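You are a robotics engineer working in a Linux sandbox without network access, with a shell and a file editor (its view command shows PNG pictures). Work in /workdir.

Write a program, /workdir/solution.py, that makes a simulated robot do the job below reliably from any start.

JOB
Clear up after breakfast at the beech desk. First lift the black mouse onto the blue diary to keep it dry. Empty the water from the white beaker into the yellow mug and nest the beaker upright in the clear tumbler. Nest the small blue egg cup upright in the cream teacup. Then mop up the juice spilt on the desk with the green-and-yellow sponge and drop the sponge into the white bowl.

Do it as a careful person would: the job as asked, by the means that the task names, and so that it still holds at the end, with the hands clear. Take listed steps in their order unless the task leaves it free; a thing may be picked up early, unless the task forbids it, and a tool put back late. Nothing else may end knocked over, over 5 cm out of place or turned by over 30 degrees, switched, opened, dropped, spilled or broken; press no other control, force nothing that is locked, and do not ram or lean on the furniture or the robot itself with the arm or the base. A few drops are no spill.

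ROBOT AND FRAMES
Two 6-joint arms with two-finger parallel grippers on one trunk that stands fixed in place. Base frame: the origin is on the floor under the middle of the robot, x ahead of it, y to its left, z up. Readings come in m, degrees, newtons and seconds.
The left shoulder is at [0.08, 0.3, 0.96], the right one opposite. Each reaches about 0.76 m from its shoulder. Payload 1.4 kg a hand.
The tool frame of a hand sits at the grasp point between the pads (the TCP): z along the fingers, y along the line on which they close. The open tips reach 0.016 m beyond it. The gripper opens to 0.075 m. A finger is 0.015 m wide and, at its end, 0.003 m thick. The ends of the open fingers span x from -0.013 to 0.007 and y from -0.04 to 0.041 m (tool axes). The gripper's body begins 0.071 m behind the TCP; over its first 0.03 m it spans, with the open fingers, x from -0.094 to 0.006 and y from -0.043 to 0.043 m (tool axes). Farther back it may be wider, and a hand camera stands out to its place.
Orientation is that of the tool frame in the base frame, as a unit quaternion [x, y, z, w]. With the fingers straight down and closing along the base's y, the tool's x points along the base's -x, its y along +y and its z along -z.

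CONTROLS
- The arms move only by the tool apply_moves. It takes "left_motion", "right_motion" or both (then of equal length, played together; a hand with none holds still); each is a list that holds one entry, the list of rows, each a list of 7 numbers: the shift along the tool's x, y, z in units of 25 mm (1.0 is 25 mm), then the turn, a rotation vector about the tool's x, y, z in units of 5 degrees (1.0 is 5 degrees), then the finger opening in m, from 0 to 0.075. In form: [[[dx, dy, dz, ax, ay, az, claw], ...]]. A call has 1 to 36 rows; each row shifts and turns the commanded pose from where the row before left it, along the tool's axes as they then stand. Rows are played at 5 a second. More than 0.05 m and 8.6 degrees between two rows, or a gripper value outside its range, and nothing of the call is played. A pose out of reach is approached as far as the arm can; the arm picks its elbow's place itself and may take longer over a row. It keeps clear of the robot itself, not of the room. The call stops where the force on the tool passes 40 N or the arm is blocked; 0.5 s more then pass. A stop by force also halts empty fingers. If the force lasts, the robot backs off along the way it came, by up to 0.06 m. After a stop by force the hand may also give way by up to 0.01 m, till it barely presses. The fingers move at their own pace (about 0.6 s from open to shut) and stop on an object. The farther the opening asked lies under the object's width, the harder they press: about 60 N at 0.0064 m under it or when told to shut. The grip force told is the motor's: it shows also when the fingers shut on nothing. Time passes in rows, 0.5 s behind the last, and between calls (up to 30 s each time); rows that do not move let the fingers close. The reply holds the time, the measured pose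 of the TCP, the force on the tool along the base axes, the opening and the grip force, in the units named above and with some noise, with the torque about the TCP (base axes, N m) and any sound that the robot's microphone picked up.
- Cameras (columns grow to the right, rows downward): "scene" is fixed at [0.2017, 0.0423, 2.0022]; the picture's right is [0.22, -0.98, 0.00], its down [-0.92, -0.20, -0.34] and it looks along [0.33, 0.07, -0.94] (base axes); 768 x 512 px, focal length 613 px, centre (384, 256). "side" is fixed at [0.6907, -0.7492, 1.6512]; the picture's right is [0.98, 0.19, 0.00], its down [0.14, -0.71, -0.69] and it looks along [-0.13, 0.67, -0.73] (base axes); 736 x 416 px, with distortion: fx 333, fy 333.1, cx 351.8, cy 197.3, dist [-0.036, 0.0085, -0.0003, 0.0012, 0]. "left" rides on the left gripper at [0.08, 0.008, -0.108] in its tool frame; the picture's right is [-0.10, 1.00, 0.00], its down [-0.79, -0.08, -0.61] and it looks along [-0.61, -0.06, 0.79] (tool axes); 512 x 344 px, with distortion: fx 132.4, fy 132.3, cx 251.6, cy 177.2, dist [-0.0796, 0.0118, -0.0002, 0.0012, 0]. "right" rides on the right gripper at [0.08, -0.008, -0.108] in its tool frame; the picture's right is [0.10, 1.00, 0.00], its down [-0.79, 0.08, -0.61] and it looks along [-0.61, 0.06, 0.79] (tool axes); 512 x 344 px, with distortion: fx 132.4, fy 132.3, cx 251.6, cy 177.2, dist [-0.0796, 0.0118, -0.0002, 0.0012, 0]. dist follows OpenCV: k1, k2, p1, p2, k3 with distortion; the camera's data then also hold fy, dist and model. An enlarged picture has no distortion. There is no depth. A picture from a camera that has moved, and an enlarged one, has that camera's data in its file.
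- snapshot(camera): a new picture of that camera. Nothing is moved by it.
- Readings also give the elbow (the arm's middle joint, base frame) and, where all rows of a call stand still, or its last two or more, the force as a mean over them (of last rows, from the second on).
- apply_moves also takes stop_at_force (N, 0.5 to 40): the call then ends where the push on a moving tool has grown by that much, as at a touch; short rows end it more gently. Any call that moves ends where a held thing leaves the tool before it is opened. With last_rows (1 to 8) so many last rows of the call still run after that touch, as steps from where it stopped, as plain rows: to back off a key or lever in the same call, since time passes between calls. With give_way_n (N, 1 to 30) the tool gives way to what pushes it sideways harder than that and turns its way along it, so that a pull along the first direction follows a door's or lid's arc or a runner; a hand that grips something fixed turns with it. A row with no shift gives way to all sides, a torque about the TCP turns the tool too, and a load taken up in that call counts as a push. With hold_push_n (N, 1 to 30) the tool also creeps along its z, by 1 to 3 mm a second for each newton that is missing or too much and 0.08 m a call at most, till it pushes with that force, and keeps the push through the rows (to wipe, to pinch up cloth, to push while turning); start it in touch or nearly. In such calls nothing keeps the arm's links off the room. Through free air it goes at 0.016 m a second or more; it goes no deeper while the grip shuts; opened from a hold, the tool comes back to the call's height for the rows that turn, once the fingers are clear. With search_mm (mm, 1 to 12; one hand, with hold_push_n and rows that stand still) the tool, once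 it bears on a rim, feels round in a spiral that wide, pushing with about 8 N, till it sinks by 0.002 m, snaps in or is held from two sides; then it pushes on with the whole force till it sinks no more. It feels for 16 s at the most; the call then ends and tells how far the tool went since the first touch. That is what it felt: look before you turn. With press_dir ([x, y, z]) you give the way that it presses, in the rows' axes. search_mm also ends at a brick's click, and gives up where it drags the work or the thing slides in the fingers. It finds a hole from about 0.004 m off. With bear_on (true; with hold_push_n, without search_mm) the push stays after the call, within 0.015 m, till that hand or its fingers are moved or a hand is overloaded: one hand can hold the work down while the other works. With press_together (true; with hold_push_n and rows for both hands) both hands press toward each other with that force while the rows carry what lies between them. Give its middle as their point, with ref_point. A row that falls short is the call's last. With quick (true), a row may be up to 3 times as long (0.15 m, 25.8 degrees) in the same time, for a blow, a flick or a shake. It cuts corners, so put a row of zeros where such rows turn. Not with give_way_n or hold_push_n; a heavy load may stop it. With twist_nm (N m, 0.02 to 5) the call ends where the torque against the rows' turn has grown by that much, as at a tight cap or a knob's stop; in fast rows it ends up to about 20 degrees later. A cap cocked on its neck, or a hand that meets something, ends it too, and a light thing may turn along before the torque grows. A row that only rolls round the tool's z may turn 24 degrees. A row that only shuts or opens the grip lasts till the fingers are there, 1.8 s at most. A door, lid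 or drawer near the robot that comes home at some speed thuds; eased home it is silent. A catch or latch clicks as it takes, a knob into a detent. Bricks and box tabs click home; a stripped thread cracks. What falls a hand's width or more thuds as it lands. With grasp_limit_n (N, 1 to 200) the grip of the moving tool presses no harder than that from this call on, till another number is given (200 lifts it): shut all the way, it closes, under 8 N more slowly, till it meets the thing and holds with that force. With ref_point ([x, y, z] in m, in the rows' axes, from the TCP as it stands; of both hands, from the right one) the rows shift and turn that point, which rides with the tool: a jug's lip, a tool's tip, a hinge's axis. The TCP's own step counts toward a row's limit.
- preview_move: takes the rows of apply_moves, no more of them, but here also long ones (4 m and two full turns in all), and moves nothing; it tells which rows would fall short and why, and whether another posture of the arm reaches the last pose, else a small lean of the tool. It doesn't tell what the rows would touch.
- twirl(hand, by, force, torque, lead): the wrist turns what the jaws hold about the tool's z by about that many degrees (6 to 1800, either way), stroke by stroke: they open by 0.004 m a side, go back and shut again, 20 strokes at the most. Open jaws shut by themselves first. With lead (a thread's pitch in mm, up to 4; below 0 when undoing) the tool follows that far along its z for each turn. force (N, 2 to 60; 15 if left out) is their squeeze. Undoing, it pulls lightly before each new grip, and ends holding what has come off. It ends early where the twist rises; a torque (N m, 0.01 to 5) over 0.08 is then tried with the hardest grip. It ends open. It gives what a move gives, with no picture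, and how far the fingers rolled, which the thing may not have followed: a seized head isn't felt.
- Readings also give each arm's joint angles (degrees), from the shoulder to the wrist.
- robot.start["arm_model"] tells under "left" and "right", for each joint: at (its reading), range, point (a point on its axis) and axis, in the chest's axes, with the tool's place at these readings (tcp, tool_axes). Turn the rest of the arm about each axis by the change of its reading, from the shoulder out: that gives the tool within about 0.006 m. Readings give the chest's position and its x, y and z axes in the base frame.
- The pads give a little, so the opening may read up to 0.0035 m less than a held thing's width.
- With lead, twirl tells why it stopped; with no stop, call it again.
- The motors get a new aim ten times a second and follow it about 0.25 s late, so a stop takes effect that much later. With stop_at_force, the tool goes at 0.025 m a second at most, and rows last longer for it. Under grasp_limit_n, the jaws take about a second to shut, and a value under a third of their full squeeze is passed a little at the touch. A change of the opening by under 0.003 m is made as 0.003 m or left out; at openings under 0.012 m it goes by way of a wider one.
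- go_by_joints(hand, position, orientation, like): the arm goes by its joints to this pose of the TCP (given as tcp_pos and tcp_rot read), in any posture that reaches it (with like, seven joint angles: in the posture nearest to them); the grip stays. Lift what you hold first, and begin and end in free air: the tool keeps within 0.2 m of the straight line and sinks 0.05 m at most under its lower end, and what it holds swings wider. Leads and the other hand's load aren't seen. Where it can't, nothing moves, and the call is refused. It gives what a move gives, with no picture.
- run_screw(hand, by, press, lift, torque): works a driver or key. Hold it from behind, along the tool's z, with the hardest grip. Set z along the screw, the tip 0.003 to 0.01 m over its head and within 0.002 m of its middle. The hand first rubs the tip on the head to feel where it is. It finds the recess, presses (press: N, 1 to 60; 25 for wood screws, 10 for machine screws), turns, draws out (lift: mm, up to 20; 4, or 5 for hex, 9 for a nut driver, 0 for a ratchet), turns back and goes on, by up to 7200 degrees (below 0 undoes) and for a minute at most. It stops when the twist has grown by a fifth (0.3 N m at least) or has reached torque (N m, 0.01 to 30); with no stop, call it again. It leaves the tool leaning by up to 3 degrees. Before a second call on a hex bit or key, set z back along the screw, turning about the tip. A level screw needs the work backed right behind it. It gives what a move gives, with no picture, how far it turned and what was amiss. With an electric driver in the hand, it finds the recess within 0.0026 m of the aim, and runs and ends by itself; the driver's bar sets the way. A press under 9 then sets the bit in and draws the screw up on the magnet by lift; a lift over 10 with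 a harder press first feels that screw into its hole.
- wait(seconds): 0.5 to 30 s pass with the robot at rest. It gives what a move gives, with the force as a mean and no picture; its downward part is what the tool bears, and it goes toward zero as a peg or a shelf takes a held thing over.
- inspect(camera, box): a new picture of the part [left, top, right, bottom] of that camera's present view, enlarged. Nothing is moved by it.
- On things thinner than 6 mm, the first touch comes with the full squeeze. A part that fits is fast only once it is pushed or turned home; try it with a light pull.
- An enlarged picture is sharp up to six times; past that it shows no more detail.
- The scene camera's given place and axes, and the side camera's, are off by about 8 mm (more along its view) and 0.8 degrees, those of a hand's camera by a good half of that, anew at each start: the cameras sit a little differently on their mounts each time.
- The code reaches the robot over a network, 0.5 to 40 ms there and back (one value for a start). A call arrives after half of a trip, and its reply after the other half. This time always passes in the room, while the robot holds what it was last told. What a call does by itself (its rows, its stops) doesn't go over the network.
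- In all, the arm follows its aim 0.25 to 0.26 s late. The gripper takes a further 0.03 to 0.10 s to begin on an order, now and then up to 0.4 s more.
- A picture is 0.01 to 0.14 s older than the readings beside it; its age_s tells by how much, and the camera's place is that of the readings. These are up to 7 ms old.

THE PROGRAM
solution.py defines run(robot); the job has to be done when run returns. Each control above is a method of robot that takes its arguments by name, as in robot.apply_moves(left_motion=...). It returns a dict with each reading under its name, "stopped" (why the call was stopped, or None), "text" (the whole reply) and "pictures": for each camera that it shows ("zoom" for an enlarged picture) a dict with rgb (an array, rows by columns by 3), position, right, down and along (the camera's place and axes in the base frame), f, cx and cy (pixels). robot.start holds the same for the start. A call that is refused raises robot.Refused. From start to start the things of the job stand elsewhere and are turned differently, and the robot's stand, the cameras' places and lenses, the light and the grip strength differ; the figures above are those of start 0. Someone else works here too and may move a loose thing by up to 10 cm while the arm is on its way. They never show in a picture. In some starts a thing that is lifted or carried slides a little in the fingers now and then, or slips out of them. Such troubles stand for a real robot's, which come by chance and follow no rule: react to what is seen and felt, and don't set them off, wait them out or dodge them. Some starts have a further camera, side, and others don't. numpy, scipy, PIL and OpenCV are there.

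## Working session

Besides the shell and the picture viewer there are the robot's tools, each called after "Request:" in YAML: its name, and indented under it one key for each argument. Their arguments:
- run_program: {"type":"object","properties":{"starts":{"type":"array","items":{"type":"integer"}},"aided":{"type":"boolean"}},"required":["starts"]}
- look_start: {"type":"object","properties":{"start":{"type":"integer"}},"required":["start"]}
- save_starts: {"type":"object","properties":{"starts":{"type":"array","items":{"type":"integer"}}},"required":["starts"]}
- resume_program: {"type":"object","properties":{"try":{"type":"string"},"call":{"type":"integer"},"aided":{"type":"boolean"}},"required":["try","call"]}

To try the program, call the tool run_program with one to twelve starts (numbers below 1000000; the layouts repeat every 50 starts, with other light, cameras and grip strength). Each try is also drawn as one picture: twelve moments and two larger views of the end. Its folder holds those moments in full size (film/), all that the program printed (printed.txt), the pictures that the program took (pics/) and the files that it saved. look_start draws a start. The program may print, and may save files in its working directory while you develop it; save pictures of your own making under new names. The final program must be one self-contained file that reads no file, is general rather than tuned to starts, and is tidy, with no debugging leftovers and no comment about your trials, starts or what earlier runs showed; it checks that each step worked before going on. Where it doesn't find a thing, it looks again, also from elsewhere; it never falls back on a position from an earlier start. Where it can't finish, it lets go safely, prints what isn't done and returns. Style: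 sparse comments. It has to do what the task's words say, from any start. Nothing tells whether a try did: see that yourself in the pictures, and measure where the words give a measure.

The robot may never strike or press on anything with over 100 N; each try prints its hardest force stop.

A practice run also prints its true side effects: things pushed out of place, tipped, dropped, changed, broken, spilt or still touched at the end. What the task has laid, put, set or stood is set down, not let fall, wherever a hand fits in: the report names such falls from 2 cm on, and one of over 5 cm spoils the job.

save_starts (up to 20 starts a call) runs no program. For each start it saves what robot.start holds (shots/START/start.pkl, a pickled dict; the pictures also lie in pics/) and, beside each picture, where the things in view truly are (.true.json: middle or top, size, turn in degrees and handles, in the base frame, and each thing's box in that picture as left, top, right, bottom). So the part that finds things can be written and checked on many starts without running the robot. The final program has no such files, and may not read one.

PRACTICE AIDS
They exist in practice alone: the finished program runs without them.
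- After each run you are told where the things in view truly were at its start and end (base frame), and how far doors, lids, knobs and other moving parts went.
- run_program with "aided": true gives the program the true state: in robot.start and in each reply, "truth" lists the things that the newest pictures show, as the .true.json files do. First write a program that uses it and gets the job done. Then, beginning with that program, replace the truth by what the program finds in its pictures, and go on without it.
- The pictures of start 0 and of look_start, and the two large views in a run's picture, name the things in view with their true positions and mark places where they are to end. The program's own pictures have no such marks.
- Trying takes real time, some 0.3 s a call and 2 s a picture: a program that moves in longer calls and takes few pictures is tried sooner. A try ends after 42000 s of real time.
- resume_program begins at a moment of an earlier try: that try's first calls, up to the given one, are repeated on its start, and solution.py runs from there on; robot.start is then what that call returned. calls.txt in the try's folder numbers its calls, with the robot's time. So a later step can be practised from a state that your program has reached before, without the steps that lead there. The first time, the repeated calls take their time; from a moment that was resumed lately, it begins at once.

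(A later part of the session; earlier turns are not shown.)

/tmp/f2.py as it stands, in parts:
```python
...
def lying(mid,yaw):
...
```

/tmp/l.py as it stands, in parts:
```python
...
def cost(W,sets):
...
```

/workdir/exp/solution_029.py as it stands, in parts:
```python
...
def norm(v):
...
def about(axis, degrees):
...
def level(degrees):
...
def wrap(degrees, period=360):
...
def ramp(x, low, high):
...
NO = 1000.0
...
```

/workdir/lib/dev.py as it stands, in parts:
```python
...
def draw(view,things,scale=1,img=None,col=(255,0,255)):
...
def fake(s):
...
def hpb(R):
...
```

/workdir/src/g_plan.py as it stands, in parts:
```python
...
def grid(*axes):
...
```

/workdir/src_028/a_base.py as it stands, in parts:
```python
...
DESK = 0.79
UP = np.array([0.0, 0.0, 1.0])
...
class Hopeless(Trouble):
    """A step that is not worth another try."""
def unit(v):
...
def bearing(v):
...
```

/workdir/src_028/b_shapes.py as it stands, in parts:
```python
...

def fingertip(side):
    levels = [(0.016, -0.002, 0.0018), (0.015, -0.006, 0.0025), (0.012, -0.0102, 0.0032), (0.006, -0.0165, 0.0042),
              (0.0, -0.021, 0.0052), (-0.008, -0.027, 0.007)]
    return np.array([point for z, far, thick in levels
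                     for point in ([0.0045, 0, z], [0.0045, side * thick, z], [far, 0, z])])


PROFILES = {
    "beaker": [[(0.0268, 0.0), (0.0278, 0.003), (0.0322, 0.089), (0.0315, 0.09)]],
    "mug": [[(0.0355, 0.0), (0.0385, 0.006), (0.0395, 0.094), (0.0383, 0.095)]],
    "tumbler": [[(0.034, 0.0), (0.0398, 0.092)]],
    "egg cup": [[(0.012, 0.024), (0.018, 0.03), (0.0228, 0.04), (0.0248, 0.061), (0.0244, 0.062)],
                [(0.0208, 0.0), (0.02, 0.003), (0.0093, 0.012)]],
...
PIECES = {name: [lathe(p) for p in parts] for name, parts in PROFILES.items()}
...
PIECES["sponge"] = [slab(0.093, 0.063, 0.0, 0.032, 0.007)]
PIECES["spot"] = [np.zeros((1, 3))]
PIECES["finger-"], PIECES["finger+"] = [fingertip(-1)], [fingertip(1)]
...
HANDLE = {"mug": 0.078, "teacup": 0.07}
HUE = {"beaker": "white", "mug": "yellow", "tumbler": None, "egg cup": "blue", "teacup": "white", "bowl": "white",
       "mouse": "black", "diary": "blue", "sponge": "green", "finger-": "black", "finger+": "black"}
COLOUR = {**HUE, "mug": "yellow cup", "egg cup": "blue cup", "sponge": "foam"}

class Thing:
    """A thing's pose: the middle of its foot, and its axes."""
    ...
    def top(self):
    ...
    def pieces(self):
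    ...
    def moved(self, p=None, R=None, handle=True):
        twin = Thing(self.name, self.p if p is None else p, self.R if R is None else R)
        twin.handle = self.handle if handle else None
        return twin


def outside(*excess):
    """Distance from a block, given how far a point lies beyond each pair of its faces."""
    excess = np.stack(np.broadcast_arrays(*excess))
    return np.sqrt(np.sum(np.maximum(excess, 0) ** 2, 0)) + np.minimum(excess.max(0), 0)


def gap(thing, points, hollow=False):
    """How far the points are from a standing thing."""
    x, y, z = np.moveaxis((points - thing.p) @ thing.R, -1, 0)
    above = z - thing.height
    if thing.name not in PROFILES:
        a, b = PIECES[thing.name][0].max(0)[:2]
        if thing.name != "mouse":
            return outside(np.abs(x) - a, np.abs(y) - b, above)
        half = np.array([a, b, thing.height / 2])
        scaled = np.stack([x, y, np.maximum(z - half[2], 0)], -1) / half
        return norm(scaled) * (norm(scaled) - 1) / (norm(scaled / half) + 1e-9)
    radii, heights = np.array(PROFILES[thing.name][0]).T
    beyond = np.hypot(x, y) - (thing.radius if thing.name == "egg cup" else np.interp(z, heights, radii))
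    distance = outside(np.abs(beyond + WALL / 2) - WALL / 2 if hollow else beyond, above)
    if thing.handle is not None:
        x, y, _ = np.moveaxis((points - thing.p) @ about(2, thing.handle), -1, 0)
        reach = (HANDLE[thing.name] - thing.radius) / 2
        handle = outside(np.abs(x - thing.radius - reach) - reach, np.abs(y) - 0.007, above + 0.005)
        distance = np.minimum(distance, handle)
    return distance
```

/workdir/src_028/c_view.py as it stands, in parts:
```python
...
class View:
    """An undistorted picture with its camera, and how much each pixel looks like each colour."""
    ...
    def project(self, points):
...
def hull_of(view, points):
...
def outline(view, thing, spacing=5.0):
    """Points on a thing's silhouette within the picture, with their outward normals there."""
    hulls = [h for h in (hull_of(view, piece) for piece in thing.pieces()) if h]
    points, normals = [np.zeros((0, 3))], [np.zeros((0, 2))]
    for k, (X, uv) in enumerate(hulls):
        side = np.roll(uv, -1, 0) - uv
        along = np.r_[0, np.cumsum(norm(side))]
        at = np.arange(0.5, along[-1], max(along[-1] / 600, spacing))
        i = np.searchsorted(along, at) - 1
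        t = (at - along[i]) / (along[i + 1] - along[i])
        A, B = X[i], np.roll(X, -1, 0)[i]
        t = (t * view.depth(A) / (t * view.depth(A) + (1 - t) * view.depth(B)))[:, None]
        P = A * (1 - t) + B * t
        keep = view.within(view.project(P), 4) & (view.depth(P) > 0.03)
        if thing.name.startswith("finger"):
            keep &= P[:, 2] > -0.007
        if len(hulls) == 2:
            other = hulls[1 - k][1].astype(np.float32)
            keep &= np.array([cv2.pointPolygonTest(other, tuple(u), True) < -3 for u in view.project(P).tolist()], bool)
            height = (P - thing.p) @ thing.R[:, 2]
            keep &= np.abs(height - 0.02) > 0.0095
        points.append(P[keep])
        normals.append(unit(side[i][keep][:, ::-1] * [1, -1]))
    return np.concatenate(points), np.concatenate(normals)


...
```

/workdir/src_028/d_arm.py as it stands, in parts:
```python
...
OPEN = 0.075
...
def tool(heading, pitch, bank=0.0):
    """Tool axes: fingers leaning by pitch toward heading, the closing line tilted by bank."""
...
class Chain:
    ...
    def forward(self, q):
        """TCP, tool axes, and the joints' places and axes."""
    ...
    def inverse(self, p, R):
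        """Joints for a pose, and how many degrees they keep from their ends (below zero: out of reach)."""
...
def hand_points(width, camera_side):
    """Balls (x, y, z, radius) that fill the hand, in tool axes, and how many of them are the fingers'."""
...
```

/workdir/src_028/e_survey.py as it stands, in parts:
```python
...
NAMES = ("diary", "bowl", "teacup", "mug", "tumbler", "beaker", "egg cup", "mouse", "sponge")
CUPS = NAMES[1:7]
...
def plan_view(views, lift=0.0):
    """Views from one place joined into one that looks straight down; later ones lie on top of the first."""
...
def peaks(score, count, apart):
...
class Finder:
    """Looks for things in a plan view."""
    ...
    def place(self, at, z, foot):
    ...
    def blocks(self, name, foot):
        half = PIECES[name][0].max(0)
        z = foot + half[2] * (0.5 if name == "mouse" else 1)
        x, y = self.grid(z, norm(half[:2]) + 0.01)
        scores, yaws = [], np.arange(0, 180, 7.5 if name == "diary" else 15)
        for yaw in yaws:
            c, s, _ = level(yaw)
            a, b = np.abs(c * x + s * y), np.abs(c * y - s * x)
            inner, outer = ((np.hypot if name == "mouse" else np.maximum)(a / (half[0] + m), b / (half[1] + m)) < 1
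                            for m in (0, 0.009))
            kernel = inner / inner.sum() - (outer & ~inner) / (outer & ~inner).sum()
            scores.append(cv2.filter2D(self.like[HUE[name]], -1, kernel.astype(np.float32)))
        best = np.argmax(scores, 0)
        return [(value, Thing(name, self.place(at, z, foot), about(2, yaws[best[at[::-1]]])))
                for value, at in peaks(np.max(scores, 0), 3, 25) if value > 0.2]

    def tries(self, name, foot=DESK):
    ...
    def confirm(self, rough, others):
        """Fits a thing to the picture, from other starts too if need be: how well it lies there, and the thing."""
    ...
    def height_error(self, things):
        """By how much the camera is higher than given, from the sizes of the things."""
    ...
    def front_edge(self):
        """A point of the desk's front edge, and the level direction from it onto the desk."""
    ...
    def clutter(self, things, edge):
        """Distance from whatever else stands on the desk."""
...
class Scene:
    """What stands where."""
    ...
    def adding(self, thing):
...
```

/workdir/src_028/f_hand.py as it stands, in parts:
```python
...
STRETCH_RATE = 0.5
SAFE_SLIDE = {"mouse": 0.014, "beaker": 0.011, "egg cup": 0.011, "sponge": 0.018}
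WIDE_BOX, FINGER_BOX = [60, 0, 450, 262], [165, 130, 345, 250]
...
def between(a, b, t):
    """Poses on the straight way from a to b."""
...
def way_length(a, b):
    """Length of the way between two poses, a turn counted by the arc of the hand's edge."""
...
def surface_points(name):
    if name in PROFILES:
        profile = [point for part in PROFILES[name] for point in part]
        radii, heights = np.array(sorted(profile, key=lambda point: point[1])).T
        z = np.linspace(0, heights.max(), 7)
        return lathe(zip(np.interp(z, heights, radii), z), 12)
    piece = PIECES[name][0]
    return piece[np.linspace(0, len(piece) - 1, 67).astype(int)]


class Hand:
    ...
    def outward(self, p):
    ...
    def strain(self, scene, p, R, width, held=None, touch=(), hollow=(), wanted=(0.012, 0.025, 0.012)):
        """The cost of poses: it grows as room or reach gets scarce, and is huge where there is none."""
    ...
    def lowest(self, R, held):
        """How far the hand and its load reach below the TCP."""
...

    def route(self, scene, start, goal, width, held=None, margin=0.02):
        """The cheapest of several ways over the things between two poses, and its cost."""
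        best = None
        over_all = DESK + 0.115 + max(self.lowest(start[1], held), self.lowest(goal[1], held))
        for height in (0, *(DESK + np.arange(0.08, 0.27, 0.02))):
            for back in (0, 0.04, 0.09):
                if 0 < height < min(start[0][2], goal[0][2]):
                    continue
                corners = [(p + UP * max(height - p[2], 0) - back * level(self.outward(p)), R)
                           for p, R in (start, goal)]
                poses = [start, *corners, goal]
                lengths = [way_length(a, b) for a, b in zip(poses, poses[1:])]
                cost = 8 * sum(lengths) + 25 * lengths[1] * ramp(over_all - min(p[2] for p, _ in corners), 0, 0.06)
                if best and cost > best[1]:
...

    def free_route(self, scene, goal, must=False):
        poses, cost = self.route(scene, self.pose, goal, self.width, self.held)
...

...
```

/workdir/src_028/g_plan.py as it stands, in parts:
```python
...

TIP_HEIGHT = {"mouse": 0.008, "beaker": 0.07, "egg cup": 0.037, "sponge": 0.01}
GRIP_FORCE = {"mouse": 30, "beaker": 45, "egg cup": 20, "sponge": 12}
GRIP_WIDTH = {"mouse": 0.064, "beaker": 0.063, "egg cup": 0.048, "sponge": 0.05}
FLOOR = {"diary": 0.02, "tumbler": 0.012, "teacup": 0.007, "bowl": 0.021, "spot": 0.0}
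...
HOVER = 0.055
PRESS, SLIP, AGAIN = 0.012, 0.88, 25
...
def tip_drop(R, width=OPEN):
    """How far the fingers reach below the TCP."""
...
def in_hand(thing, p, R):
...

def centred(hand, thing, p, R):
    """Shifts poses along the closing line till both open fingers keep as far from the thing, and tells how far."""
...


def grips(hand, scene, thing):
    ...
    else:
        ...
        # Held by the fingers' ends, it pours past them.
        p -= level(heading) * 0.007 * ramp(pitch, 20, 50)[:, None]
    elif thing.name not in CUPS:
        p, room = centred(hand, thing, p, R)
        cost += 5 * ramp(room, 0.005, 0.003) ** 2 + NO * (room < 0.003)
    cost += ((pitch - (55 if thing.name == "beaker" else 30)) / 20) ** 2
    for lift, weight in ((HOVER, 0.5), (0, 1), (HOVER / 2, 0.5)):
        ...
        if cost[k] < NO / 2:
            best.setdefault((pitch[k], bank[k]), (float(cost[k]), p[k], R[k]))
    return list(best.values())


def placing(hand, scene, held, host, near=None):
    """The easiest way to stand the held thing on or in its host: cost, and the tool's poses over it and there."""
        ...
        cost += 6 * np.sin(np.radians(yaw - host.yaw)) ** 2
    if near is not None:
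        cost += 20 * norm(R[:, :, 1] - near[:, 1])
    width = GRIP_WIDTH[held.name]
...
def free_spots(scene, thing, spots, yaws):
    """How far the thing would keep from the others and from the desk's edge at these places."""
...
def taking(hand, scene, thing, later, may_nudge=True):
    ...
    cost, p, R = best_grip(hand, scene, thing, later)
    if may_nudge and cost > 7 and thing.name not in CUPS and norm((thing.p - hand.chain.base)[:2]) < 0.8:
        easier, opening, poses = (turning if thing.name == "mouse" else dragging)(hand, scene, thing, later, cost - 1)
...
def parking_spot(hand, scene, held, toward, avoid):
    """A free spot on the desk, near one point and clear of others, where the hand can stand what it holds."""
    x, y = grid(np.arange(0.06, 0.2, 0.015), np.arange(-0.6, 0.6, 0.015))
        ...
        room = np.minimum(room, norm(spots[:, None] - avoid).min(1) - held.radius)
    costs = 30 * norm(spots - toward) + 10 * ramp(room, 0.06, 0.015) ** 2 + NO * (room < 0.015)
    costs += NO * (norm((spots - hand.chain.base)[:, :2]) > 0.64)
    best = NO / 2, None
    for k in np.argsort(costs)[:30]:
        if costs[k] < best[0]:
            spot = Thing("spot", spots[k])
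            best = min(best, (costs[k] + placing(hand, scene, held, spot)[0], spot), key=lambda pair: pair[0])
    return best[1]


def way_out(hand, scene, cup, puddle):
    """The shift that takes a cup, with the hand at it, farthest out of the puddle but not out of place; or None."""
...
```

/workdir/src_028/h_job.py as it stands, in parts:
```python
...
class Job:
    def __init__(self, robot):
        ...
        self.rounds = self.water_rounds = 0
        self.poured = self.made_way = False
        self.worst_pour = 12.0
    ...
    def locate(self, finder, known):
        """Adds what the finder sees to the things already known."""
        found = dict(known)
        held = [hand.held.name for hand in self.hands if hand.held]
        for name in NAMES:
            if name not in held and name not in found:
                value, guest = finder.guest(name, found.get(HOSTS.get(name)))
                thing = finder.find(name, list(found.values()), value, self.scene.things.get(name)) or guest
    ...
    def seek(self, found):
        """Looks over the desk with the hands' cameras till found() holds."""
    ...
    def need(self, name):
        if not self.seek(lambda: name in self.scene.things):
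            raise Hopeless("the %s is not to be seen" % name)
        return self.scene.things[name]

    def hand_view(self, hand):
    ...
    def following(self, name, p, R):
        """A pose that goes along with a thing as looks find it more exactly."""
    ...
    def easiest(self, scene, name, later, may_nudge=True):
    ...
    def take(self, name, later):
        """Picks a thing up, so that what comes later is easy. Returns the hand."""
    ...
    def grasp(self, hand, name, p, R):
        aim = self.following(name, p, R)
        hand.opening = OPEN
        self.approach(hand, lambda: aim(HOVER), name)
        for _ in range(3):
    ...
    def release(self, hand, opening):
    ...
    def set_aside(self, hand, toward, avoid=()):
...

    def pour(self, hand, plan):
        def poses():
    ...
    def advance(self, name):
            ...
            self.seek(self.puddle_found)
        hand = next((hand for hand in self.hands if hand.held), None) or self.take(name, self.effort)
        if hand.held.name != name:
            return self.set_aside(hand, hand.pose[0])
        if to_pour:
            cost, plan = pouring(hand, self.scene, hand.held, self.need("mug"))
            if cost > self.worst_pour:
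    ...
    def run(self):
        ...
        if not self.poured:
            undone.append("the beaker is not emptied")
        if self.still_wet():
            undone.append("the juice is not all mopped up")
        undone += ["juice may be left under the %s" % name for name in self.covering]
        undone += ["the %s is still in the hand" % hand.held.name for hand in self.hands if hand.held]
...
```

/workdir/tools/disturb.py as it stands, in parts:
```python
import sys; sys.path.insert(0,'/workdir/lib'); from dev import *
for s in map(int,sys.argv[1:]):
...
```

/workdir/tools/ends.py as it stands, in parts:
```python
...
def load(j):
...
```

```bash
cd /workdir
export OMP_NUM_THREADS=1; python3 - <<'EOF'
import sys; sys.path.insert(0,'/workdir/lib'); from ed import *
rep('src/b_shapes.py','''def fingertip(side):''','''def lying(name):
    """The foot and the axes of a cup that lies along x, with its middle over the origin."""
    (foot, _), *_, (rim, height) = sorted((point for part in PROFILES[name] for point in part), key=lambda p: p[1])
    return np.array([-height / 2, 0, foot]), about(1, 90 - np.degrees((rim - foot) / height))


def with_toppled(table):
    """A table by name, in which a toppled cup has the entry of the upright one."""
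    return {**table, **{toppled: table[name] for toppled, name in TOPPLED.items()}}


def fingertip(side):''')
rep('src/b_shapes.py','''PIECES["spot"] =''','''TOPPLED = {"toppled " + name: name for name in ("beaker", "egg cup")}
PIECES.update({toppled: [piece @ lying(name)[1].T + lying(name)[0] for piece in PIECES[name]]
               for toppled, name in TOPPLED.items()})
PIECES["spot"] =''')
rep('src/b_shapes.py','''HUE = {"beaker": "white", "mug": "yellow", "tumbler": None, "egg cup": "blue", "teacup": "white", "bowl": "white",
       "mouse": "black", "diary": "blue", "sponge": "green", "finger-": "black", "finger+": "black"}
COLOUR = {**HUE, "mug": "yellow cup", "egg cup": "blue cup", "sponge": "foam"}''','''HUE = with_toppled({"beaker": "white", "mug": "yellow", "tumbler": None, "egg cup": "blue", "teacup": "white",
                    "bowl": "white", "mouse": "black", "diary": "blue", "sponge": "green", "finger-": "black",
                    "finger+": "black"})
COLOUR = with_toppled({**HUE, "mug": "yellow cup", "egg cup": "blue cup", "sponge": "foam"})''')
rep('src/b_shapes.py','''        twin.handle = self.handle if handle else None
        return twin
''','''        twin.handle = self.handle if handle else None
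        return twin

    def as_cup(self):
        """A toppled cup by its own foot and axes; any other thing as it is."""
        if self.name not in TOPPLED:
            return self
        p, R = lying(TOPPLED[self.name])
        return Thing(TOPPLED[self.name], self.p + self.R @ p, self.R @ R)
''')
rep('src/b_shapes.py','''    """How far the points are from a standing thing."""
''','''    """How far the points are from a thing on the desk."""
    thing = thing.as_cup()
''')
rep('src/b_shapes.py','''if hollow else beyond, above)''','''if hollow else beyond, np.maximum(above, -z))''')
rep('src/c_view.py','''    hulls = [h for h in (hull_of(view, piece) for piece in thing.pieces()) if h]
''','''    thing = thing.as_cup()
    hulls = [h for h in (hull_of(view, piece) for piece in thing.pieces()) if h]
''')
rep('src/e_survey.py','''        z = foot + half[2] * (0.5 if name == "mouse" else 1)''','''        z = foot + half[2] * (1 if name in ("diary", "sponge") else 0.5)''')
rep('src/e_survey.py','''        return [(value, Thing(name, self.place(at, z, foot), about(2, yaws[best[at[::-1]]])))
                for value, at in peaks(np.max(scores, 0), 3, 25) if value > 0.2]''','''        return [(value, Thing(name, self.place(at, z, foot), about(2, yaws[best[at[::-1]]] + flip)))
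                for value, at in peaks(np.max(scores, 0), 8 if name in TOPPLED else 3, 25) if value > 0.2
                for flip in ((0, 180) if name in TOPPLED else (0,))]''')
rep('src/f_hand.py','''SAFE_SLIDE = {"mouse": 0.014, "beaker": 0.011, "egg cup": 0.011, "sponge": 0.018}''','''SAFE_SLIDE = with_toppled({"mouse": 0.014, "beaker": 0.011, "egg cup": 0.011, "sponge": 0.018})''')
rep('src/f_hand.py','''    piece = PIECES[name][0]
    return piece[np.linspace(0, len(piece) - 1, 67).astype(int)]''','''    points = np.concatenate(PIECES[name])
    return points[np.linspace(0, len(points) - 1, 67).astype(int)]''')
rep('src/g_plan.py','''TIP_HEIGHT = {"mouse": 0.008, "beaker": 0.07, "egg cup": 0.037, "sponge": 0.01}
GRIP_FORCE = {"mouse": 30, "beaker": 45, "egg cup": 20, "sponge": 12}
GRIP_WIDTH = {"mouse": 0.064, "beaker": 0.063, "egg cup": 0.048, "sponge": 0.05}''','''TIP_HEIGHT = {"mouse": 0.008, "beaker": 0.07, "egg cup": 0.037, "sponge": 0.01,
              "toppled beaker": 0.012, "toppled egg cup": 0.007}
GRIP_FORCE = with_toppled({"mouse": 30, "beaker": 45, "egg cup": 20, "sponge": 12})
GRIP_WIDTH = with_toppled({"mouse": 0.064, "beaker": 0.063, "egg cup": 0.048, "sponge": 0.05})''')
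rep('src/g_plan.py','''        p -= level(heading) * 0.007 * ramp(pitch, 20, 50)[:, None]
    elif thing.name not in CUPS:
''','''        p -= level(heading) * 0.007 * ramp(pitch, 20, 50)[:, None]
    if thing.name in TOPPLED:
        p += thing.R[:, 0] * 0.018 - level(heading) * 0.006
    if thing.name not in CUPS:
''')
rep('src/g_plan.py','''            best.setdefault((pitch[k], bank[k]), (float(cost[k]), p[k], R[k]))''','''            from_mouth = thing.name in TOPPLED and R[k, :, 0] @ thing.R[:, 0] > 0
            best.setdefault((pitch[k], bank[k], from_mouth), (float(cost[k]), p[k], R[k]))''')
rep('src/g_plan.py','''    if near is not None:
        cost += 20 *''','''    if held.name in TOPPLED:
        # With its mouth toward the arm it can be stood up.
        cost += 20 * ramp(np.abs(wrap(yaw - hand.outward(spot))), 150, 0) ** 2
    if near is not None:
        cost += 20 *''')
rep('src/g_plan.py','''cost > 7 and thing.name not in CUPS and norm''','''cost > 7 and thing.name in ("mouse", "sponge") and norm''')
rep('src/g_plan.py','''    """A free spot on the desk, near one point and clear of others, where the hand can stand what it holds."""''','''    """The cost of standing the held thing on a free spot, near one point and clear of others, and that spot."""''')
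rep('src/g_plan.py','''    costs = 30 * norm(spots - toward) + 10''','''    costs = 30 * norm((spots - toward)[:, :2]) + 10''')
rep('src/g_plan.py','''    for k in np.argsort(costs)[:30]:
        if costs[k] < best[0]:
            spot = Thing("spot", spots[k])
            best = min(best, (costs[k] + placing(hand, scene, held, spot)[0], spot), key=lambda pair: pair[0])
    return best[1]
''','''    for _ in range(20):
        k = np.argmin(costs)
        if costs[k] < best[0]:
            spot = Thing("spot", spots[k])
            best = min(best, (costs[k] + placing(hand, scene, held, spot)[0], spot), key=lambda pair: pair[0])
            costs[norm(spots - spot.p) < 0.04] = NO
    return best
''')
EOF
grep -n "parking_spot" src/*.py
```

```text
src/g_plan.py:273:def parking_spot(hand, scene, held, toward, avoid):
src/h_job.py:375:        spot = parking_spot(hand, self.scene, hand.held, toward * [1, 1, 0] + UP * DESK, avoid)
```

```bash
cd /workdir; export OMP_NUM_THREADS=1; python3 - <<'EOF'
import sys; sys.path.insert(0,'/workdir/lib'); from ed import *
rep('src/g_plan.py','''def parking_spot(hand, scene, held, toward, avoid):''','''def parking_spot(hand, scene, held, toward, avoid=()):''')
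rep('src/g_plan.py','''def way_out(''','''def righting(hand, scene, held, toward):
    """The cost of going on with a held, toppled cup, and the thing to set down: the cup upright, or as it lay."""
    cup = held.as_cup()
    axis, across = unit(cup.R[:, 2] * [1, 0, 1]), np.array([0.0, 1.0, 0.0])
    cup = cup.moved(cup.p * [1, 0, 1], np.c_[np.cross(across, axis), across, axis])
    # Held with its foot toward the camera, it would have to be stood from below the desk's top.
    cost = parking_spot(hand, scene, cup, toward)[0] if axis[0] > 0 else NO
    return (cost, cup) if cost < AGAIN else (AGAIN, held)


def way_out(''')
rep('src/h_job.py','''        spot = parking_spot(hand, self.scene, hand.held, toward * [1, 1, 0] + UP * DESK, avoid)
''','''        spot = parking_spot(hand, self.scene, hand.held, toward, avoid)[1]
''')
rep('src/h_job.py','''        held = [hand.held.name for hand in self.hands if hand.held]
        for name in NAMES:
            if name not in held and name not in found:
''','''        held = [hand.held.name for hand in self.hands if hand.held]
        for name in (*NAMES, *TOPPLED):
            if TOPPLED.get(name, name) not in [TOPPLED.get(other, other) for other in (*held, *found)]:
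''')
rep('src/h_job.py','''        if not self.seek(lambda: name in self.scene.things):
            raise Hopeless("the %s is not to be seen" % name)
        return self.scene.things[name]
''','''        thing = self.seek(lambda: self.scene.things.get(name) or self.scene.things.get("toppled " + name))
        if thing is None:
            raise Hopeless("the %s is not to be seen" % name)
        return thing
''')
rep('src/h_job.py','''    def pour(self, hand, plan):''','''    def stand_up(self, cup):
        """Stands a toppled cup upright or, where the hand cannot turn so far, lays it down the other way round."""
        if TOPPLED[cup.name] == "beaker" and not self.poured:
            self.poured = self.spilt = True
        hand = self.take(cup.name, lambda *holding: righting(*holding, cup.p)[0])
        hand.held = hand.first_held = righting(hand, self.scene, hand.held, cup.p)[1]
        self.set_aside(hand, cup.p)

    def pour(self, hand, plan):''')
rep('src/h_job.py','''        hand = next((hand for hand in self.hands if hand.held), None) or self.take(name, self.effort)
''','''        hand = next((hand for hand in self.hands if hand.held), None)
        if hand is None and self.need(name).name in TOPPLED:
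            return self.stand_up(self.need(name))
        hand = hand or self.take(name, self.effort)
''')
rep('src/h_job.py','''        self.poured = self.made_way = False''','''        self.poured = self.spilt = self.made_way = False''')
rep('src/h_job.py','''            undone.append("the beaker is not emptied")
''','''            undone.append("the beaker is not emptied")
        if self.spilt:
            undone.append("the beaker fell over before its water was in the mug")
''')
EOF
cat > tools/topple_plan.py <<'EOF'
"offline: plans the righting of toppled cups at random places; prints the sequence of outcomes"
import sys; sys.path.insert(0,'/workdir/lib'); from dev import *
import time,collections
kind=sys.argv[1]; name='toppled '+kind; tally=collections.Counter()
for s in map(int,sys.argv[2:]):
    sc0,L,Rr=fake(s); T=sc0.things; rng=np.random.default_rng(s); line=''; t0=time.time()
    job=Job.__new__(Job); job.hands=[L,Rr]
    a,b=(T['egg cup'].p,T['teacup'].p) if kind=='egg cup' else (T['mug'].p,T['tumbler'].p)
    T['mouse']=T['mouse'].moved(T['diary'].p+UP*.02,T['diary'].R); T['beaker']=T['beaker'].moved(T['tumbler'].p+UP*.012); T.pop(kind)
    for trial in range(4):
        while True:
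            c=a+(b-a)*rng.uniform(0,.8)+rng.normal(0,.03,3)*[1,1,0]; yaw=rng.uniform(-180,180); t=Thing(name,c,about(2,yaw))
            if free_spots(sc0,t,c[None],[yaw])[0]>0.0: break
        seq=''
        for rnd in range(3):
            sc=sc0.adding(t); toward=t.p
            cost,grip,_,H=job.easiest(sc,name,lambda *h:righting(*h,toward)[0])
            d='[r%.0f y%.0f g%.0f]'%(100*min(norm((t.p-h.chain.base)[:2]) for h in (L,Rr)),wrap(t.yaw-Rr.outward(t.p)),1000*free_spots(sc0,t,t.p[None],[t.yaw])[0])
            if cost>=NO/2: seq+='X'+d; break
            p,R=grip; held=righting(H,sc0,in_hand(t,p,R),toward)[1]
            c2,spot=parking_spot(H,sc0,held,toward)
            if spot is None: seq+='P'+d; break
            _,over,there,_=placing(H,sc0,held,spot)
            rc=H.route(sc0,(p+UP*.05,R),over,GRIP_WIDTH[kind],held)[1]
            if rc>NO: seq+='W'+d; break
            if held.name==kind: seq+='S'; break
            seq+='l'; t=Thing(name,spot.p,there[1]@held.R)
        tally[''.join(ch for ch in seq.split('[')[0])]+=1; line+=' '+seq
    print(s,line,'%.0fs'%(time.time()-t0),flush=True)
print(tally)
EOF
(timeout 560 python3 tools/topple_plan.py "egg cup" 0 1 2 3 4 5 6 7 8 9 10 11 > /tmp/a.txt 2>&1 &  timeout 560 python3 tools/topple_plan.py "egg cup" 12 13 14 15 16 17 18 19 20 21 22 23 > /tmp/b.txt 2>&1; wait); cat /tmp/a.txt /tmp/b.txt
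```

```text
0  lW[r50 y112 g25] lS lll lS 4s
1  S X[r61 y-83 g3] X[r57 y-96 g32] S 2s
2  llW[r51 y-72 g25] lll S lW[r51 y-108 g25] 3s
3  W[r46 y87 g27] S lS S 6s
4  X[r51 y-5 g1] S W[r52 y-79 g33] X[r52 y-54 g1] 1s
5  S S S S 7s
6  lW[r47 y112 g40] X[r47 y122 g2] X[r46 y166 g17] S 5s
7  W[r54 y-87 g15] llW[r52 y-95 g45] S S 3s
8  S lS W[r50 y100 g58] lS 6s
9  S S S S 4s
10  S X[r53 y146 g1] W[r51 y101 g10] lll 3s
11  S S X[r55 y8 g7] S 3s
Counter({'S': 22, 'X': 8, 'lS': 5, 'W': 5, 'lW': 3, 'lll': 3, 'llW': 2})
12  W[r53 y-56 g13] S lS S 4s
13  S S W[r46 y94 g27] lW[r48 y-94 g25] 5s
14  lS lW[r49 y82 g40] lS W[r48 y-88 g27] 5s
15  lW[r52 y-79 g25] S S llS 3s
16  S W[r47 y-75 g31] X[r51 y92 g2] S 3s
17  S S lW[r52 y-103 g25] S 4s
18  lS lS S lS 9s
19  X[r52 y-83 g4] X[r53 y136 g5] S W[r48 y88 g38] 2s
20  lS S W[r50 y77 g54] S 5s
21  lS S W[r47 y-93 g22] lS 6s
22  llW[r51 y-78 g25] S X[r59 y19 g21] llS 3s
23  W[r49 y-82 g0] S X[r53 y-20 g4] W[r51 y-102 g13] 3s
Counter({'S': 18, 'W': 9, 'lS': 9, 'X': 5, 'lW': 4, 'llS': 2, 'llW': 1})
```

```bash
cd /workdir; export OMP_NUM_THREADS=1; python3 - <<'EOF'
import sys; sys.path.insert(0,'/workdir/lib'); from ed import *
sub('src/f_hand.py','    def route(self','    def free_route','''    def swing(self, a, b):
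        """Poses on the way from a to b that turns each joint evenly."""
        first, last = (self.chain.inverse(*pose)[0] for pose in (a, b))
        return list(zip(*self.chain.forward(np.linspace(first, last, 7)[1:-1])[:2]))

    def route(self, scene, start, goal, width, held=None, margin=0.02):
        """The cheapest of several ways over the things between two poses, and its cost."""
        best = None, np.inf
        over_all = DESK + 0.115 + max(self.lowest(start[1], held), self.lowest(goal[1], held))
        heights = 0, *(z for z in DESK + np.arange(0.08, 0.27, 0.02) if z >= min(start[0][2], goal[0][2]))
        for by_joints, height, back in itertools.product((False, True), heights, (0, 0.04, 0.09)):
            if by_joints and best[1] < NO and len(best[0]) == 3:
                break
            first, last = ((p + UP * max(height - p[2], 0) - back * level(self.outward(p)), R)
                           for p, R in (start, goal))
            poses = [start, first, *(self.swing(first, last) if by_joints else ()), last, goal]
            lengths = [way_length(a, b) for a, b in zip(poses, poses[1:])]
            low = ramp(over_all - min(p[2] for p, _ in poses[1:-1]), 0, 0.06)
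            cost = 8 * sum(lengths) + 25 * sum(lengths[1:-1]) * low
            if cost > best[1]:
                continue
            counts = [int(length / 0.02) + 1 for length in lengths]
            legs = [between(a, b, (np.arange(n) + 0.5) / n)
                    for a, b, n in zip(poses, poses[1:], counts) if way_length(a, b) > 1e-4]
            if legs:
                p, R = (np.concatenate(part) for part in zip(*legs))
                cost += 0.4 * self.strain(scene, p, R, width, held, wanted=(margin, margin + 0.01, margin)).sum()
                if held:
                    # A load is kept over the desk.
                    cost += ramp((p + R @ held.p - scene.edge[0]) @ scene.edge[1], 0.035, -0.005).sum()
            if cost < best[1]:
                best = poses[1:], cost
        return best

''')
EOF
(timeout 560 python3 tools/topple_plan.py "egg cup" 0 1 2 3 4 5 6 7 8 9 10 11 > /tmp/a.txt 2>&1 &  timeout 560 python3 tools/topple_plan.py "egg cup" 12 13 14 15 16 17 18 19 20 21 22 23 > /tmp/b.txt 2>&1; wait); cat /tmp/a.txt /tmp/b.txt
```

```text
0  lS lS lll lS 5s
1  S X[r61 y-83 g3] X[r57 y-96 g32] S 2s
2  llS lll S lS 4s
3  S S lS S 6s
4  X[r51 y-5 g1] S S X[r52 y-54 g1] 1s
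5  S S S S 7s
6  lS X[r47 y122 g2] X[r46 y166 g17] S 5s
7  S llS S S 3s
8  S lS S lS 6s
9  S S S S 4s
10  S X[r53 y146 g1] S lll 3s
11  S S X[r55 y8 g7] S 3s
Counter({'S': 27, 'lS': 8, 'X': 8, 'lll': 3, 'llS': 2})
12  lS S lS S 6s
13  S S S lS 6s
14  lS lS lS S 6s
15  lS S S llS 4s
16  S S X[r51 y92 g2] S 4s
17  S S lS S 4s
18  lS lS S lS 9s
19  X[r52 y-83 g4] X[r53 y136 g5] S S 2s
20  lS S S S 6s
21  lS S S lS 6s
22  llS S X[r59 y19 g21] llS 3s
23  S S X[r53 y-20 g4] S 3s
Counter({'S': 26, 'lS': 14, 'X': 5, 'llS': 3})
```

```bash
cd /workdir; export OMP_NUM_THREADS=1; sed -i "s/seq+='l'; t=/seq+='l'+(d+H.name[0] if VERB else ''); t=/; s/^kind=/VERB=__import__('os').environ.get('V'); kind=/" tools/topple_plan.py; V=1 python3 tools/topple_plan.py "egg cup" 0 2 10 7 15 22
```

```text
0  l[r55 y80 g37]rS l[r48 y-32 g4]rS l[r53 y40 g49]rl[r53 y58 g55]rl[r53 y70 g55]r l[r49 y50 g15]rS 4s
2  l[r57 y35 g51]rl[r51 y-66 g25]rS l[r55 y-33 g6]rl[r54 y-60 g48]rl[r54 y-60 g48]r S l[r58 y-70 g25]rS 3s
10  S X[r53 y146 g1] S l[r48 y25 g4]rl[r50 y-67 g25]rl[r50 y-67 g25]r 3s
7  S l[r58 y-12 g51]rl[r54 y-72 g51]rS S S 3s
15  l[r56 y29 g28]rS S S l[r53 y-21 g18]rl[r52 y65 g25]rS 3s
22  l[r49 y-14 g0]rl[r51 y-72 g25]rS S X[r59 y19 g21] l[r53 y14 g16]rl[r51 y-62 g25]rS 3s
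Counter({'l': 13, 'S': 9, 'X': 2})
```

```bash
cd /workdir; export OMP_NUM_THREADS=1; python3 - <<'EOF'
import sys; sys.path.insert(0,'/workdir/lib'); from ed import *
rep('src/g_plan.py','''        # With its mouth toward the arm it can be stood up.
        cost += 20 * ramp(np.abs(wrap(yaw - hand.outward(spot))), 150, 0) ** 2
''','''        # It can be stood up by an arm that is near and that its mouth points to.
        ways = [(spot - hand.chain.base * [1, side, 1])[:2] for side in (1, -1)]
        cost += np.min([np.abs(wrap(yaw - bearing(-way))) / 3 + max(norm(way) - 0.52, 0) / 0.008 for way in ways], 0)
''')
EOF
(V=1 timeout 560 python3 tools/topple_plan.py "egg cup" 0 1 2 3 4 5 6 7 8 9 10 11 > /tmp/a.txt 2>&1 &  V=1 timeout 560 python3 tools/topple_plan.py "egg cup" 12 13 14 15 16 17 18 19 20 21 22 23 > /tmp/b.txt 2>&1; wait); cat /tmp/a.txt /tmp/b.txt
```

```text
0  l[r55 y80 g37]rS l[r48 y-32 g4]rS l[r53 y40 g49]rS l[r49 y50 g15]rS 5s
1  S X[r61 y-83 g3] X[r57 y-96 g32] S 2s
2  l[r57 y35 g51]rl[r51 y-66 g25]rS l[r55 y-33 g6]rS S l[r58 y-70 g25]rS 5s
3  S S l[r54 y73 g14]rS S 7s
4  X[r51 y-5 g1] S S X[r52 y-54 g1] 2s
5  S S S S 8s
6  l[r52 y70 g31]rS X[r47 y122 g2] X[r46 y166 g17] S 5s
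7  S l[r58 y-12 g51]rS S S 4s
8  S l[r49 y-23 g46]rS S l[r53 y36 g24]rS 6s
9  S S S S 4s
10  S X[r53 y146 g1] S l[r48 y25 g4]rS 3s
11  S S X[r55 y8 g7] S 4s
Counter({'S': 27, 'l': 13, 'X': 8})
12  l[r53 y-56 g13]rS S l[r50 y-20 g12]rS S 6s
13  S S S l[r49 y0 g34]rS 6s
14  l[r49 y36 g37]rS l[r50 y10 g36]rS l[r50 y-56 g34]rS S 6s
15  l[r56 y29 g28]rS S S l[r53 y-21 g18]rl[r52 y-73 g25]rS 4s
16  S S X[r51 y92 g2] S 4s
17  S S l[r52 y-23 g3]rS S 5s
18  l[r49 y159 g24]rS l[r49 y54 g8]rS S l[r46 y17 g27]rS 11s
19  X[r52 y-83 g4] X[r53 y136 g5] S S 3s
20  l[r50 y-35 g11]rS S S S 6s
21  l[r53 y41 g22]rS S S l[r46 y10 g11]rS 7s
22  l[r49 y-14 g0]rS S X[r59 y19 g21] l[r53 y14 g16]rl[r51 y-68 g25]rS 3s
23  S S X[r53 y-20 g4] S 3s
Counter({'S': 26, 'l': 17, 'X': 5})
```

```bash
cd /workdir; export OMP_NUM_THREADS=1; grep -n "OPEN" src/*.py | cut -c1-170; sed -n '/^def grips/,/^def placing/p' src/g_plan.py
```

```text
src/d_arm.py:6:OPEN = 0.075
src/e_survey.py:215:        other = cv2.morphologyEx((other & (self.view.hidden < 0.5)).astype(np.uint8), cv2.MORPH_OPEN, disc(5))
src/e_survey.py:248:        cues = (cv2.morphologyEx(light, cv2.MORPH_CLOSE, stroke) - cv2.morphologyEx(light, cv2.MORPH_OPEN, stroke),
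src/e_survey.py:258:        grey = cv2.morphologyEx(grey.astype(np.uint8), cv2.MORPH_OPEN, disc(3))
src/f_hand.py:110:        self.opening = min(self.width, OPEN)
src/f_hand.py:247:        self.opening, self.gain = float(np.clip(opening, 0, OPEN)), 0.6
src/f_hand.py:252:        balls = hand_points(OPEN, self.side)[0]
src/g_plan.py:22:def tip_drop(R, width=OPEN):
src/g_plan.py:41:    balls, fingers = hand_points(OPEN, hand.side)
src/g_plan.py:69:        cost[ok] += weight * hand.strain(scene, p[ok] + UP * lift, R[ok], OPEN, touch=[thing.name])
src/g_plan.py:105:        opened = min(width + 0.006, OPEN)
src/h_job.py:304:        hand.opening = OPEN
src/h_job.py:327:            self.release(hand, OPEN)
src/h_job.py:335:        hand.opening = OPEN
src/h_job.py:360:        self.release(hand, hand.width + 0.011 if snug else OPEN)
src/h_job.py:494:                    hand.grip(hand.opening or OPEN)
src/h_job.py:497:                hand.opening = hand.opening if hand.held else OPEN
def grips(hand, scene, thing):
    """Ways to take a thing from above, the easiest of each lean: cost, place of the TCP, tool axes."""
    if thing.name in CUPS:
        pitch, bank, heading = grid(np.arange(5, 76, 5.0), [0.0], hand.outward(thing.p) + np.arange(-84, 85, 7))
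        cost = 0.5 * ((heading - hand.outward(thing.p)) / 60) ** 2
    else:
        pitch, bank, flip, skew = grid(np.arange(-20, 66, 5.0), np.arange(-10, 11, 5.0), [0, 180], np.arange(-8, 9, 4))
        heading = thing.yaw + flip + skew
        cost = 2 * (bank / 10) ** 2 + (skew / 8) ** 2
    R = tool(heading, pitch, bank)
    p = thing.p + UP * (tip_drop(R) + TIP_HEIGHT[thing.name] - 0.003 * ramp(np.abs(bank), 0, 10))[:, None]
    if thing.name == "beaker":
        # Held by the fingers' ends, it pours past them.
        p -= level(heading) * 0.007 * ramp(pitch, 20, 50)[:, None]
    if thing.name in TOPPLED:
        p += thing.R[:, 0] * 0.018 - level(heading) * 0.006
    if thing.name not in CUPS:
        p, room = centred(hand, thing, p, R)
        cost += 5 * ramp(room, 0.005, 0.003) ** 2 + NO * (room < 0.003)
    cost += ((pitch - (55 if thing.name == "beaker" else 30)) / 20) ** 2
    for lift, weight in ((HOVER, 0.5), (0, 1), (HOVER / 2, 0.5)):
        ok = cost < NO
        cost[ok] += weight * hand.strain(scene, p[ok] + UP * lift, R[ok], OPEN, touch=[thing.name])
    best = {}
    for k in np.argsort(cost):
        if cost[k] < NO / 2:
            from_mouth = thing.name in TOPPLED and R[k, :, 0] @ thing.R[:, 0] > 0
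            best.setdefault((pitch[k], bank[k], from_mouth), (float(cost[k]), p[k], R[k]))
    return list(best.values())


def placing(hand, scene, held, host, near=None):
```

```bash
cd /workdir; export OMP_NUM_THREADS=1; python3 - <<'EOF'
import sys; sys.path.insert(0,'/workdir/lib'); from ed import *
sub('src/g_plan.py','def centred(','def placing(','''def opening_for(name):
    return min(GRIP_WIDTH[name] + 0.015, OPEN) if name in TOPPLED else OPEN


def centred(hand, thing, p, R):
    """Shifts poses along the closing line till both open fingers keep as far from the thing, and tells how far."""
    balls, fingers = hand_points(opening_for(thing.name), hand.side)
    gaps = gap(thing, p[:, None] + balls[:fingers, :3] @ R.swapaxes(1, 2)) - balls[:fingers, 3]
    first, second = gaps.reshape(len(p), 2, -1).min(2).T
    return p + unit(R[:, :, 1] * [1, 1, 0]) * (first - second)[:, None] / 2, (first + second) / 2


def grips(hand, scene, thing):
    """Ways to take a thing from above, the easiest of each lean: cost, place of the TCP, tool axes."""
    if thing.name in CUPS:
        pitch, bank, heading = grid(np.arange(5, 76, 5.0), [0.0], hand.outward(thing.p) + np.arange(-84, 85, 7))
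        cost = 0.5 * ((heading - hand.outward(thing.p)) / 60) ** 2
    else:
        banks = np.arange(-18, 19, 6.0) if thing.name in TOPPLED else np.arange(-10, 11, 5.0)
        pitch, bank, flip, skew = grid(np.arange(-20, 66, 5.0), banks, [0, 180], np.arange(-8, 9, 4))
        heading = thing.yaw + flip + skew
        cost = 2 * (bank / 10) ** 2 + (skew / 8) ** 2
    R, opening = tool(heading, pitch, bank), opening_for(thing.name)
    p = thing.p + UP * (tip_drop(R, opening) + TIP_HEIGHT[thing.name] - 0.003 * ramp(np.abs(bank), 0, 10))[:, None]
    if thing.name == "beaker":
        # Held by the fingers' ends, it pours past them.
        p -= level(heading) * 0.007 * ramp(pitch, 20, 50)[:, None]
    if thing.name in TOPPLED:
        p += thing.R[:, 0] * 0.016 - level(heading) * 0.006
    if thing.name not in CUPS:
        p, room = centred(hand, thing, p, R)
        cost += 5 * ramp(room, 0.005, 0.003) ** 2 + NO * (room < 0.003)
    cost += ((pitch - (55 if thing.name == "beaker" else 30)) / 20) ** 2
    for lift, weight in ((HOVER, 0.5), (0, 1), (HOVER / 2, 0.5)):
        ok = cost < NO
        cost[ok] += weight * hand.strain(scene, p[ok] + UP * lift, R[ok], opening, touch=[thing.name])
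    best = {}
    for k in np.argsort(cost):
        if cost[k] < NO / 2:
            from_mouth = thing.name in TOPPLED and R[k, :, 0] @ thing.R[:, 0] > 0
            best.setdefault((pitch[k], bank[k], from_mouth), (float(cost[k]), p[k], R[k]))
    return list(best.values())


''')
rep('src/h_job.py','''        aim = self.following(name, p, R)
        hand.opening = OPEN
''','''        aim = self.following(name, p, R)
        hand.opening = opening_for(name)
''')
rep('src/h_job.py','''            self.release(hand, OPEN)
            raise''','''            self.release(hand, opening_for(name))
            raise''')
EOF
(timeout 560 python3 tools/topple_plan.py "egg cup" 0 1 2 3 4 5 6 7 8 9 10 11 > /tmp/a.txt 2>&1 &  timeout 560 python3 tools/topple_plan.py "egg cup" 12 13 14 15 16 17 18 19 20 21 22 23 > /tmp/b.txt 2>&1; wait); cat /tmp/a.txt /tmp/b.txt | grep "X\|W\|P\|Cou"; (timeout 560 python3 tools/topple_plan.py "beaker" 0 1 2 3 4 5 6 7 8 9 10 11 > /tmp/a.txt 2>&1 &  timeout 560 python3 tools/topple_plan.py "beaker" 12 13 14 15 16 17 18 19 20 21 22 23 > /tmp/b.txt 2>&1; wait); cat /tmp/a.txt /tmp/b.txt
```

```text
4  X[r51 y-5 g1] S S X[r52 y-54 g1] 2s
6  lS X[r47 y122 g2] S S 6s
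10  S X[r53 y146 g1] S lll 5s
11  S S X[r55 y8 g7] S 4s
Counter({'S': 30, 'lS': 11, 'X': 5, 'llS': 1, 'lll': 1})
16  S S X[r51 y92 g2] S 4s
19  S X[r53 y136 g5] S S 6s
23  S S X[r53 y-20 g4] S 4s
Counter({'S': 28, 'lS': 17, 'X': 3})
0  S X[r64 y52 g17] lS X[r64 y-74 g9] 2s
1  X[r62 y-104 g13] S lS S 1s
2  X[r55 y-66 g13] X[r64 y-176 g32] X[r54 y-62 g17] X[r53 y153 g2] 0s
3  S S X[r64 y45 g20] X[r58 y14 g4] 2s
4  X[r55 y-2 g2] X[r60 y-15 g11] lS X[r57 y-37 g20] 1s
5  X[r50 y161 g19] X[r52 y20 g12] X[r52 y169 g0] X[r48 y14 g2] 0s
6  X[r64 y35 g21] X[r55 y132 g1] X[r56 y103 g1] X[r56 y171 g1] 0s
7  X[r50 y-58 g1] S S S 5s
8  X[r47 y-53 g0] X[r54 y43 g1] X[r54 y-162 g16] X[r55 y-71 g8] 0s
9  X[r57 y128 g2] X[r60 y147 g3] X[r56 y-19 g15] X[r57 y-161 g15] 0s
10  X[r61 y-26 g3] X[r62 y0 g11] X[r64 y163 g3] S 1s
11  W[r54 y88 g4] X[r58 y-99 g6] X[r57 y32 g2] lS 2s
Counter({'X': 34, 'S': 9, 'lS': 4, 'W': 1})
12  X[r58 y-86 g2] S S S 2s
13  X[r59 y135 g3] lS S lS 3s
14  S X[r50 y-18 g16] X[r47 y-84 g1] lS 4s
15  X[r62 y-3 g4] X[r62 y153 g18] lll S 2s
16  X[r54 y44 g0] X[r56 y56 g0] X[r56 y-26 g2] X[r51 y-103 g7] 0s
17  S S S S 2s
18  S S S S 3s
19  X[r50 y57 g3] X[r47 y84 g5] X[r56 y57 g6] X[r47 y-19 g1] 0s
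20  X[r54 y-71 g21] W[r58 y40 g1] X[r57 y-62 g5] X[r51 y-117 g11] 1s
21  lS X[r53 y-7 g10] X[r53 y179 g7] X[r56 y163 g1] 2s
22  X[r61 y-10 g11] X[r52 y88 g6] X[r55 y-54 g14] X[r61 y94 g20] 0s
23  lS S X[r62 y-44 g13] lS 2s
Counter({'X': 25, 'S': 15, 'lS': 6, 'lll': 1, 'W': 1})
```

```bash
cd /workdir; export OMP_NUM_THREADS=1; cat > lib/plain.py <<'EOF'
"surveys of any run from its pics/ folder"
from dev import *
import json,os
def _load(j):
    d=json.load(open(j)); d['rgb']=cv2.imread(j[:-4]+'png')[...,::-1]; return d
def plain_surveys(run):
    out=[]; cam=json.load(open(run+'/pics/000_scene.json'))
    for j in sorted(glob.glob(run+'/pics/*.json'),key=lambda f:int(os.path.basename(f).split('_')[0])):
        if 'true' in j or os.path.basename(j).startswith('000'): continue
        d=json.load(open(j))
        if j.endswith('_scene.json'): out.append([j])
        elif j.endswith('_zoom.json') and out and d['position'][2]>1.8 and d['along'][2]<-.85: out[-1].append(j)
    for s in out:
        vs=[View({**cam,**_load(j)}) for j in s]; yield os.path.basename(s[0])[:3],[v for v in vs if v.f<vs[0].f*3.2]
EOF
cat > /tmp/t42.py <<'EOF'
import sys; sys.path.insert(0,'/workdir/lib'); from plain import *
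_,L,Rr=fake(0)
job=Job.__new__(Job); job.scene=Scene(); job.hands=[L,Rr]; lift=None; ims=[]
for tag,views in plain_surveys('runs/029_start42'):
    if lift is None: f=Finder(plan_view(views)); lift=f.height_error(list(job.locate(f,{}).values()))
    f=Finder(plan_view(views,lift)); sc=job.scene; sc.hosts={}; sc.things=job.locate(f,{}); sc.view=f.view; sc.edge=sc.edge or f.front_edge(); sc.clutter=f.clutter(list(sc.things.values()),sc.edge)
    t=sc.things.get('toppled egg cup'); print(tag,list(sc.things),t and (t.p,t.yaw))
    if t:
        others=[o for o in sc.things.values() if o is not t]
        for n in ('egg cup','toppled egg cup'): print('  ',n,[(round(v,2),round(f.confirm(r,others)[0],2)) for v,r in f.tries(n) if norm(r.p-t.p)<.05])
        u=f.view.project(t.p).astype(int); ims.append(draw(f.view,[t],3)[3*(u[1]-60):3*(u[1]+60),3*(u[0]-60):3*(u[0]+60)])
        cost,grip,_,H=job.easiest(sc,t.name,lambda *h:righting(*h,t.p)[0]); print('   plan',cost,H.name,grip[0] is not None and hpb(grip[1]))
cv2.imwrite('view/b.png',np.hstack(ims[:4]))
EOF
python3 /tmp/t42.py
```

```text
003 ['diary', 'bowl', 'teacup', 'mug', 'tumbler', 'beaker', 'egg cup', 'mouse', 'sponge'] None
051 ['diary', 'bowl', 'teacup', 'mug', 'tumbler', 'beaker', 'egg cup', 'mouse', 'sponge'] None
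102 ['diary', 'bowl', 'teacup', 'mug', 'tumbler', 'beaker', 'egg cup', 'mouse', 'sponge'] None
129 ['diary', 'bowl', 'teacup', 'mug', 'tumbler', 'beaker', 'mouse', 'sponge', 'toppled egg cup'] (array([ 0.609, -0.206,  0.79 ]), 23.528135043908815)
   egg cup [(0.21, 0.38)]
   toppled egg cup [(0.6, 1.0), (0.6, 0.52)]
   plan 25.076386756530564 right (np.float64(23.52813504390882), np.float64(35.0), np.float64(0.0))
159 ['diary', 'bowl', 'teacup', 'mug', 'tumbler', 'beaker', 'mouse', 'sponge', 'toppled egg cup'] (array([ 0.609, -0.206,  0.79 ]), 23.527207747385784)
   egg cup [(0.21, 0.35)]
   toppled egg cup [(0.6, 1.0), (0.6, 0.5)]
   plan 25.076151653578275 right (np.float64(23.527207747385784), np.float64(34.99999999999999), np.float64(0.0))
167 ['diary', 'bowl', 'teacup', 'mug', 'tumbler', 'beaker', 'mouse', 'sponge', 'toppled egg cup'] (array([ 0.609, -0.206,  0.79 ]), 23.5552417873475)
   egg cup [(0.21, 0.38)]
   toppled egg cup [(0.6, 0.98), (0.6, 0.51)]
   plan 25.078459683143556 right (np.float64(23.5552417873475), np.float64(35.0), np.float64(0.0))
191 ['diary', 'bowl', 'teacup', 'mug', 'tumbler', 'beaker', 'mouse', 'sponge', 'toppled egg cup'] (array([ 0.609, -0.206,  0.79 ]), 23.550094023038493)
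   egg cup [(0.21, 0.38)]
   toppled egg cup [(0.6, 1.0), (0.6, 0.49)]
   plan 25.075965587255205 right (np.float64(23.550094023038493), np.float64(35.0), np.float64(0.0))
208 ['diary', 'bowl', 'teacup', 'mug', 'tumbler', 'beaker', 'mouse', 'sponge', 'toppled egg cup'] (array([ 0.609, -0.206,  0.79 ]), 23.544031170585534)
   egg cup [(0.21, 0.35)]
   toppled egg cup [(0.6, 1.0), (0.6, 0.55)]
   plan 25.07549559559746 right (np.float64(23.544031170585537), np.float64(35.0), np.float64(0.0))
248 ['diary', 'bowl', 'teacup', 'mug', 'tumbler', 'beaker', 'mouse', 'toppled egg cup'] (array([ 0.609, -0.206,  0.79 ]), 23.538056772654187)
   egg cup [(0.21, 0.38)]
   toppled egg cup [(0.6, 1.0), (0.6, 0.51)]
   plan 25.076089517750226 right (np.float64(23.538056772654187), np.float64(34.99999999999999), np.float64(0.0))
269 ['diary', 'bowl', 'teacup', 'mug', 'tumbler', 'beaker', 'mouse', 'sponge', 'toppled egg cup'] (array([ 0.609, -0.206,  0.79 ]), 23.497310823157296)
   egg cup [(0.21, 0.35)]
   toppled egg cup [(0.6, 0.98), (0.6, 0.51)]
   plan 25.07624990418901 right (np.float64(23.497310823157296), np.float64(35.0), np.float64(0.0))
```

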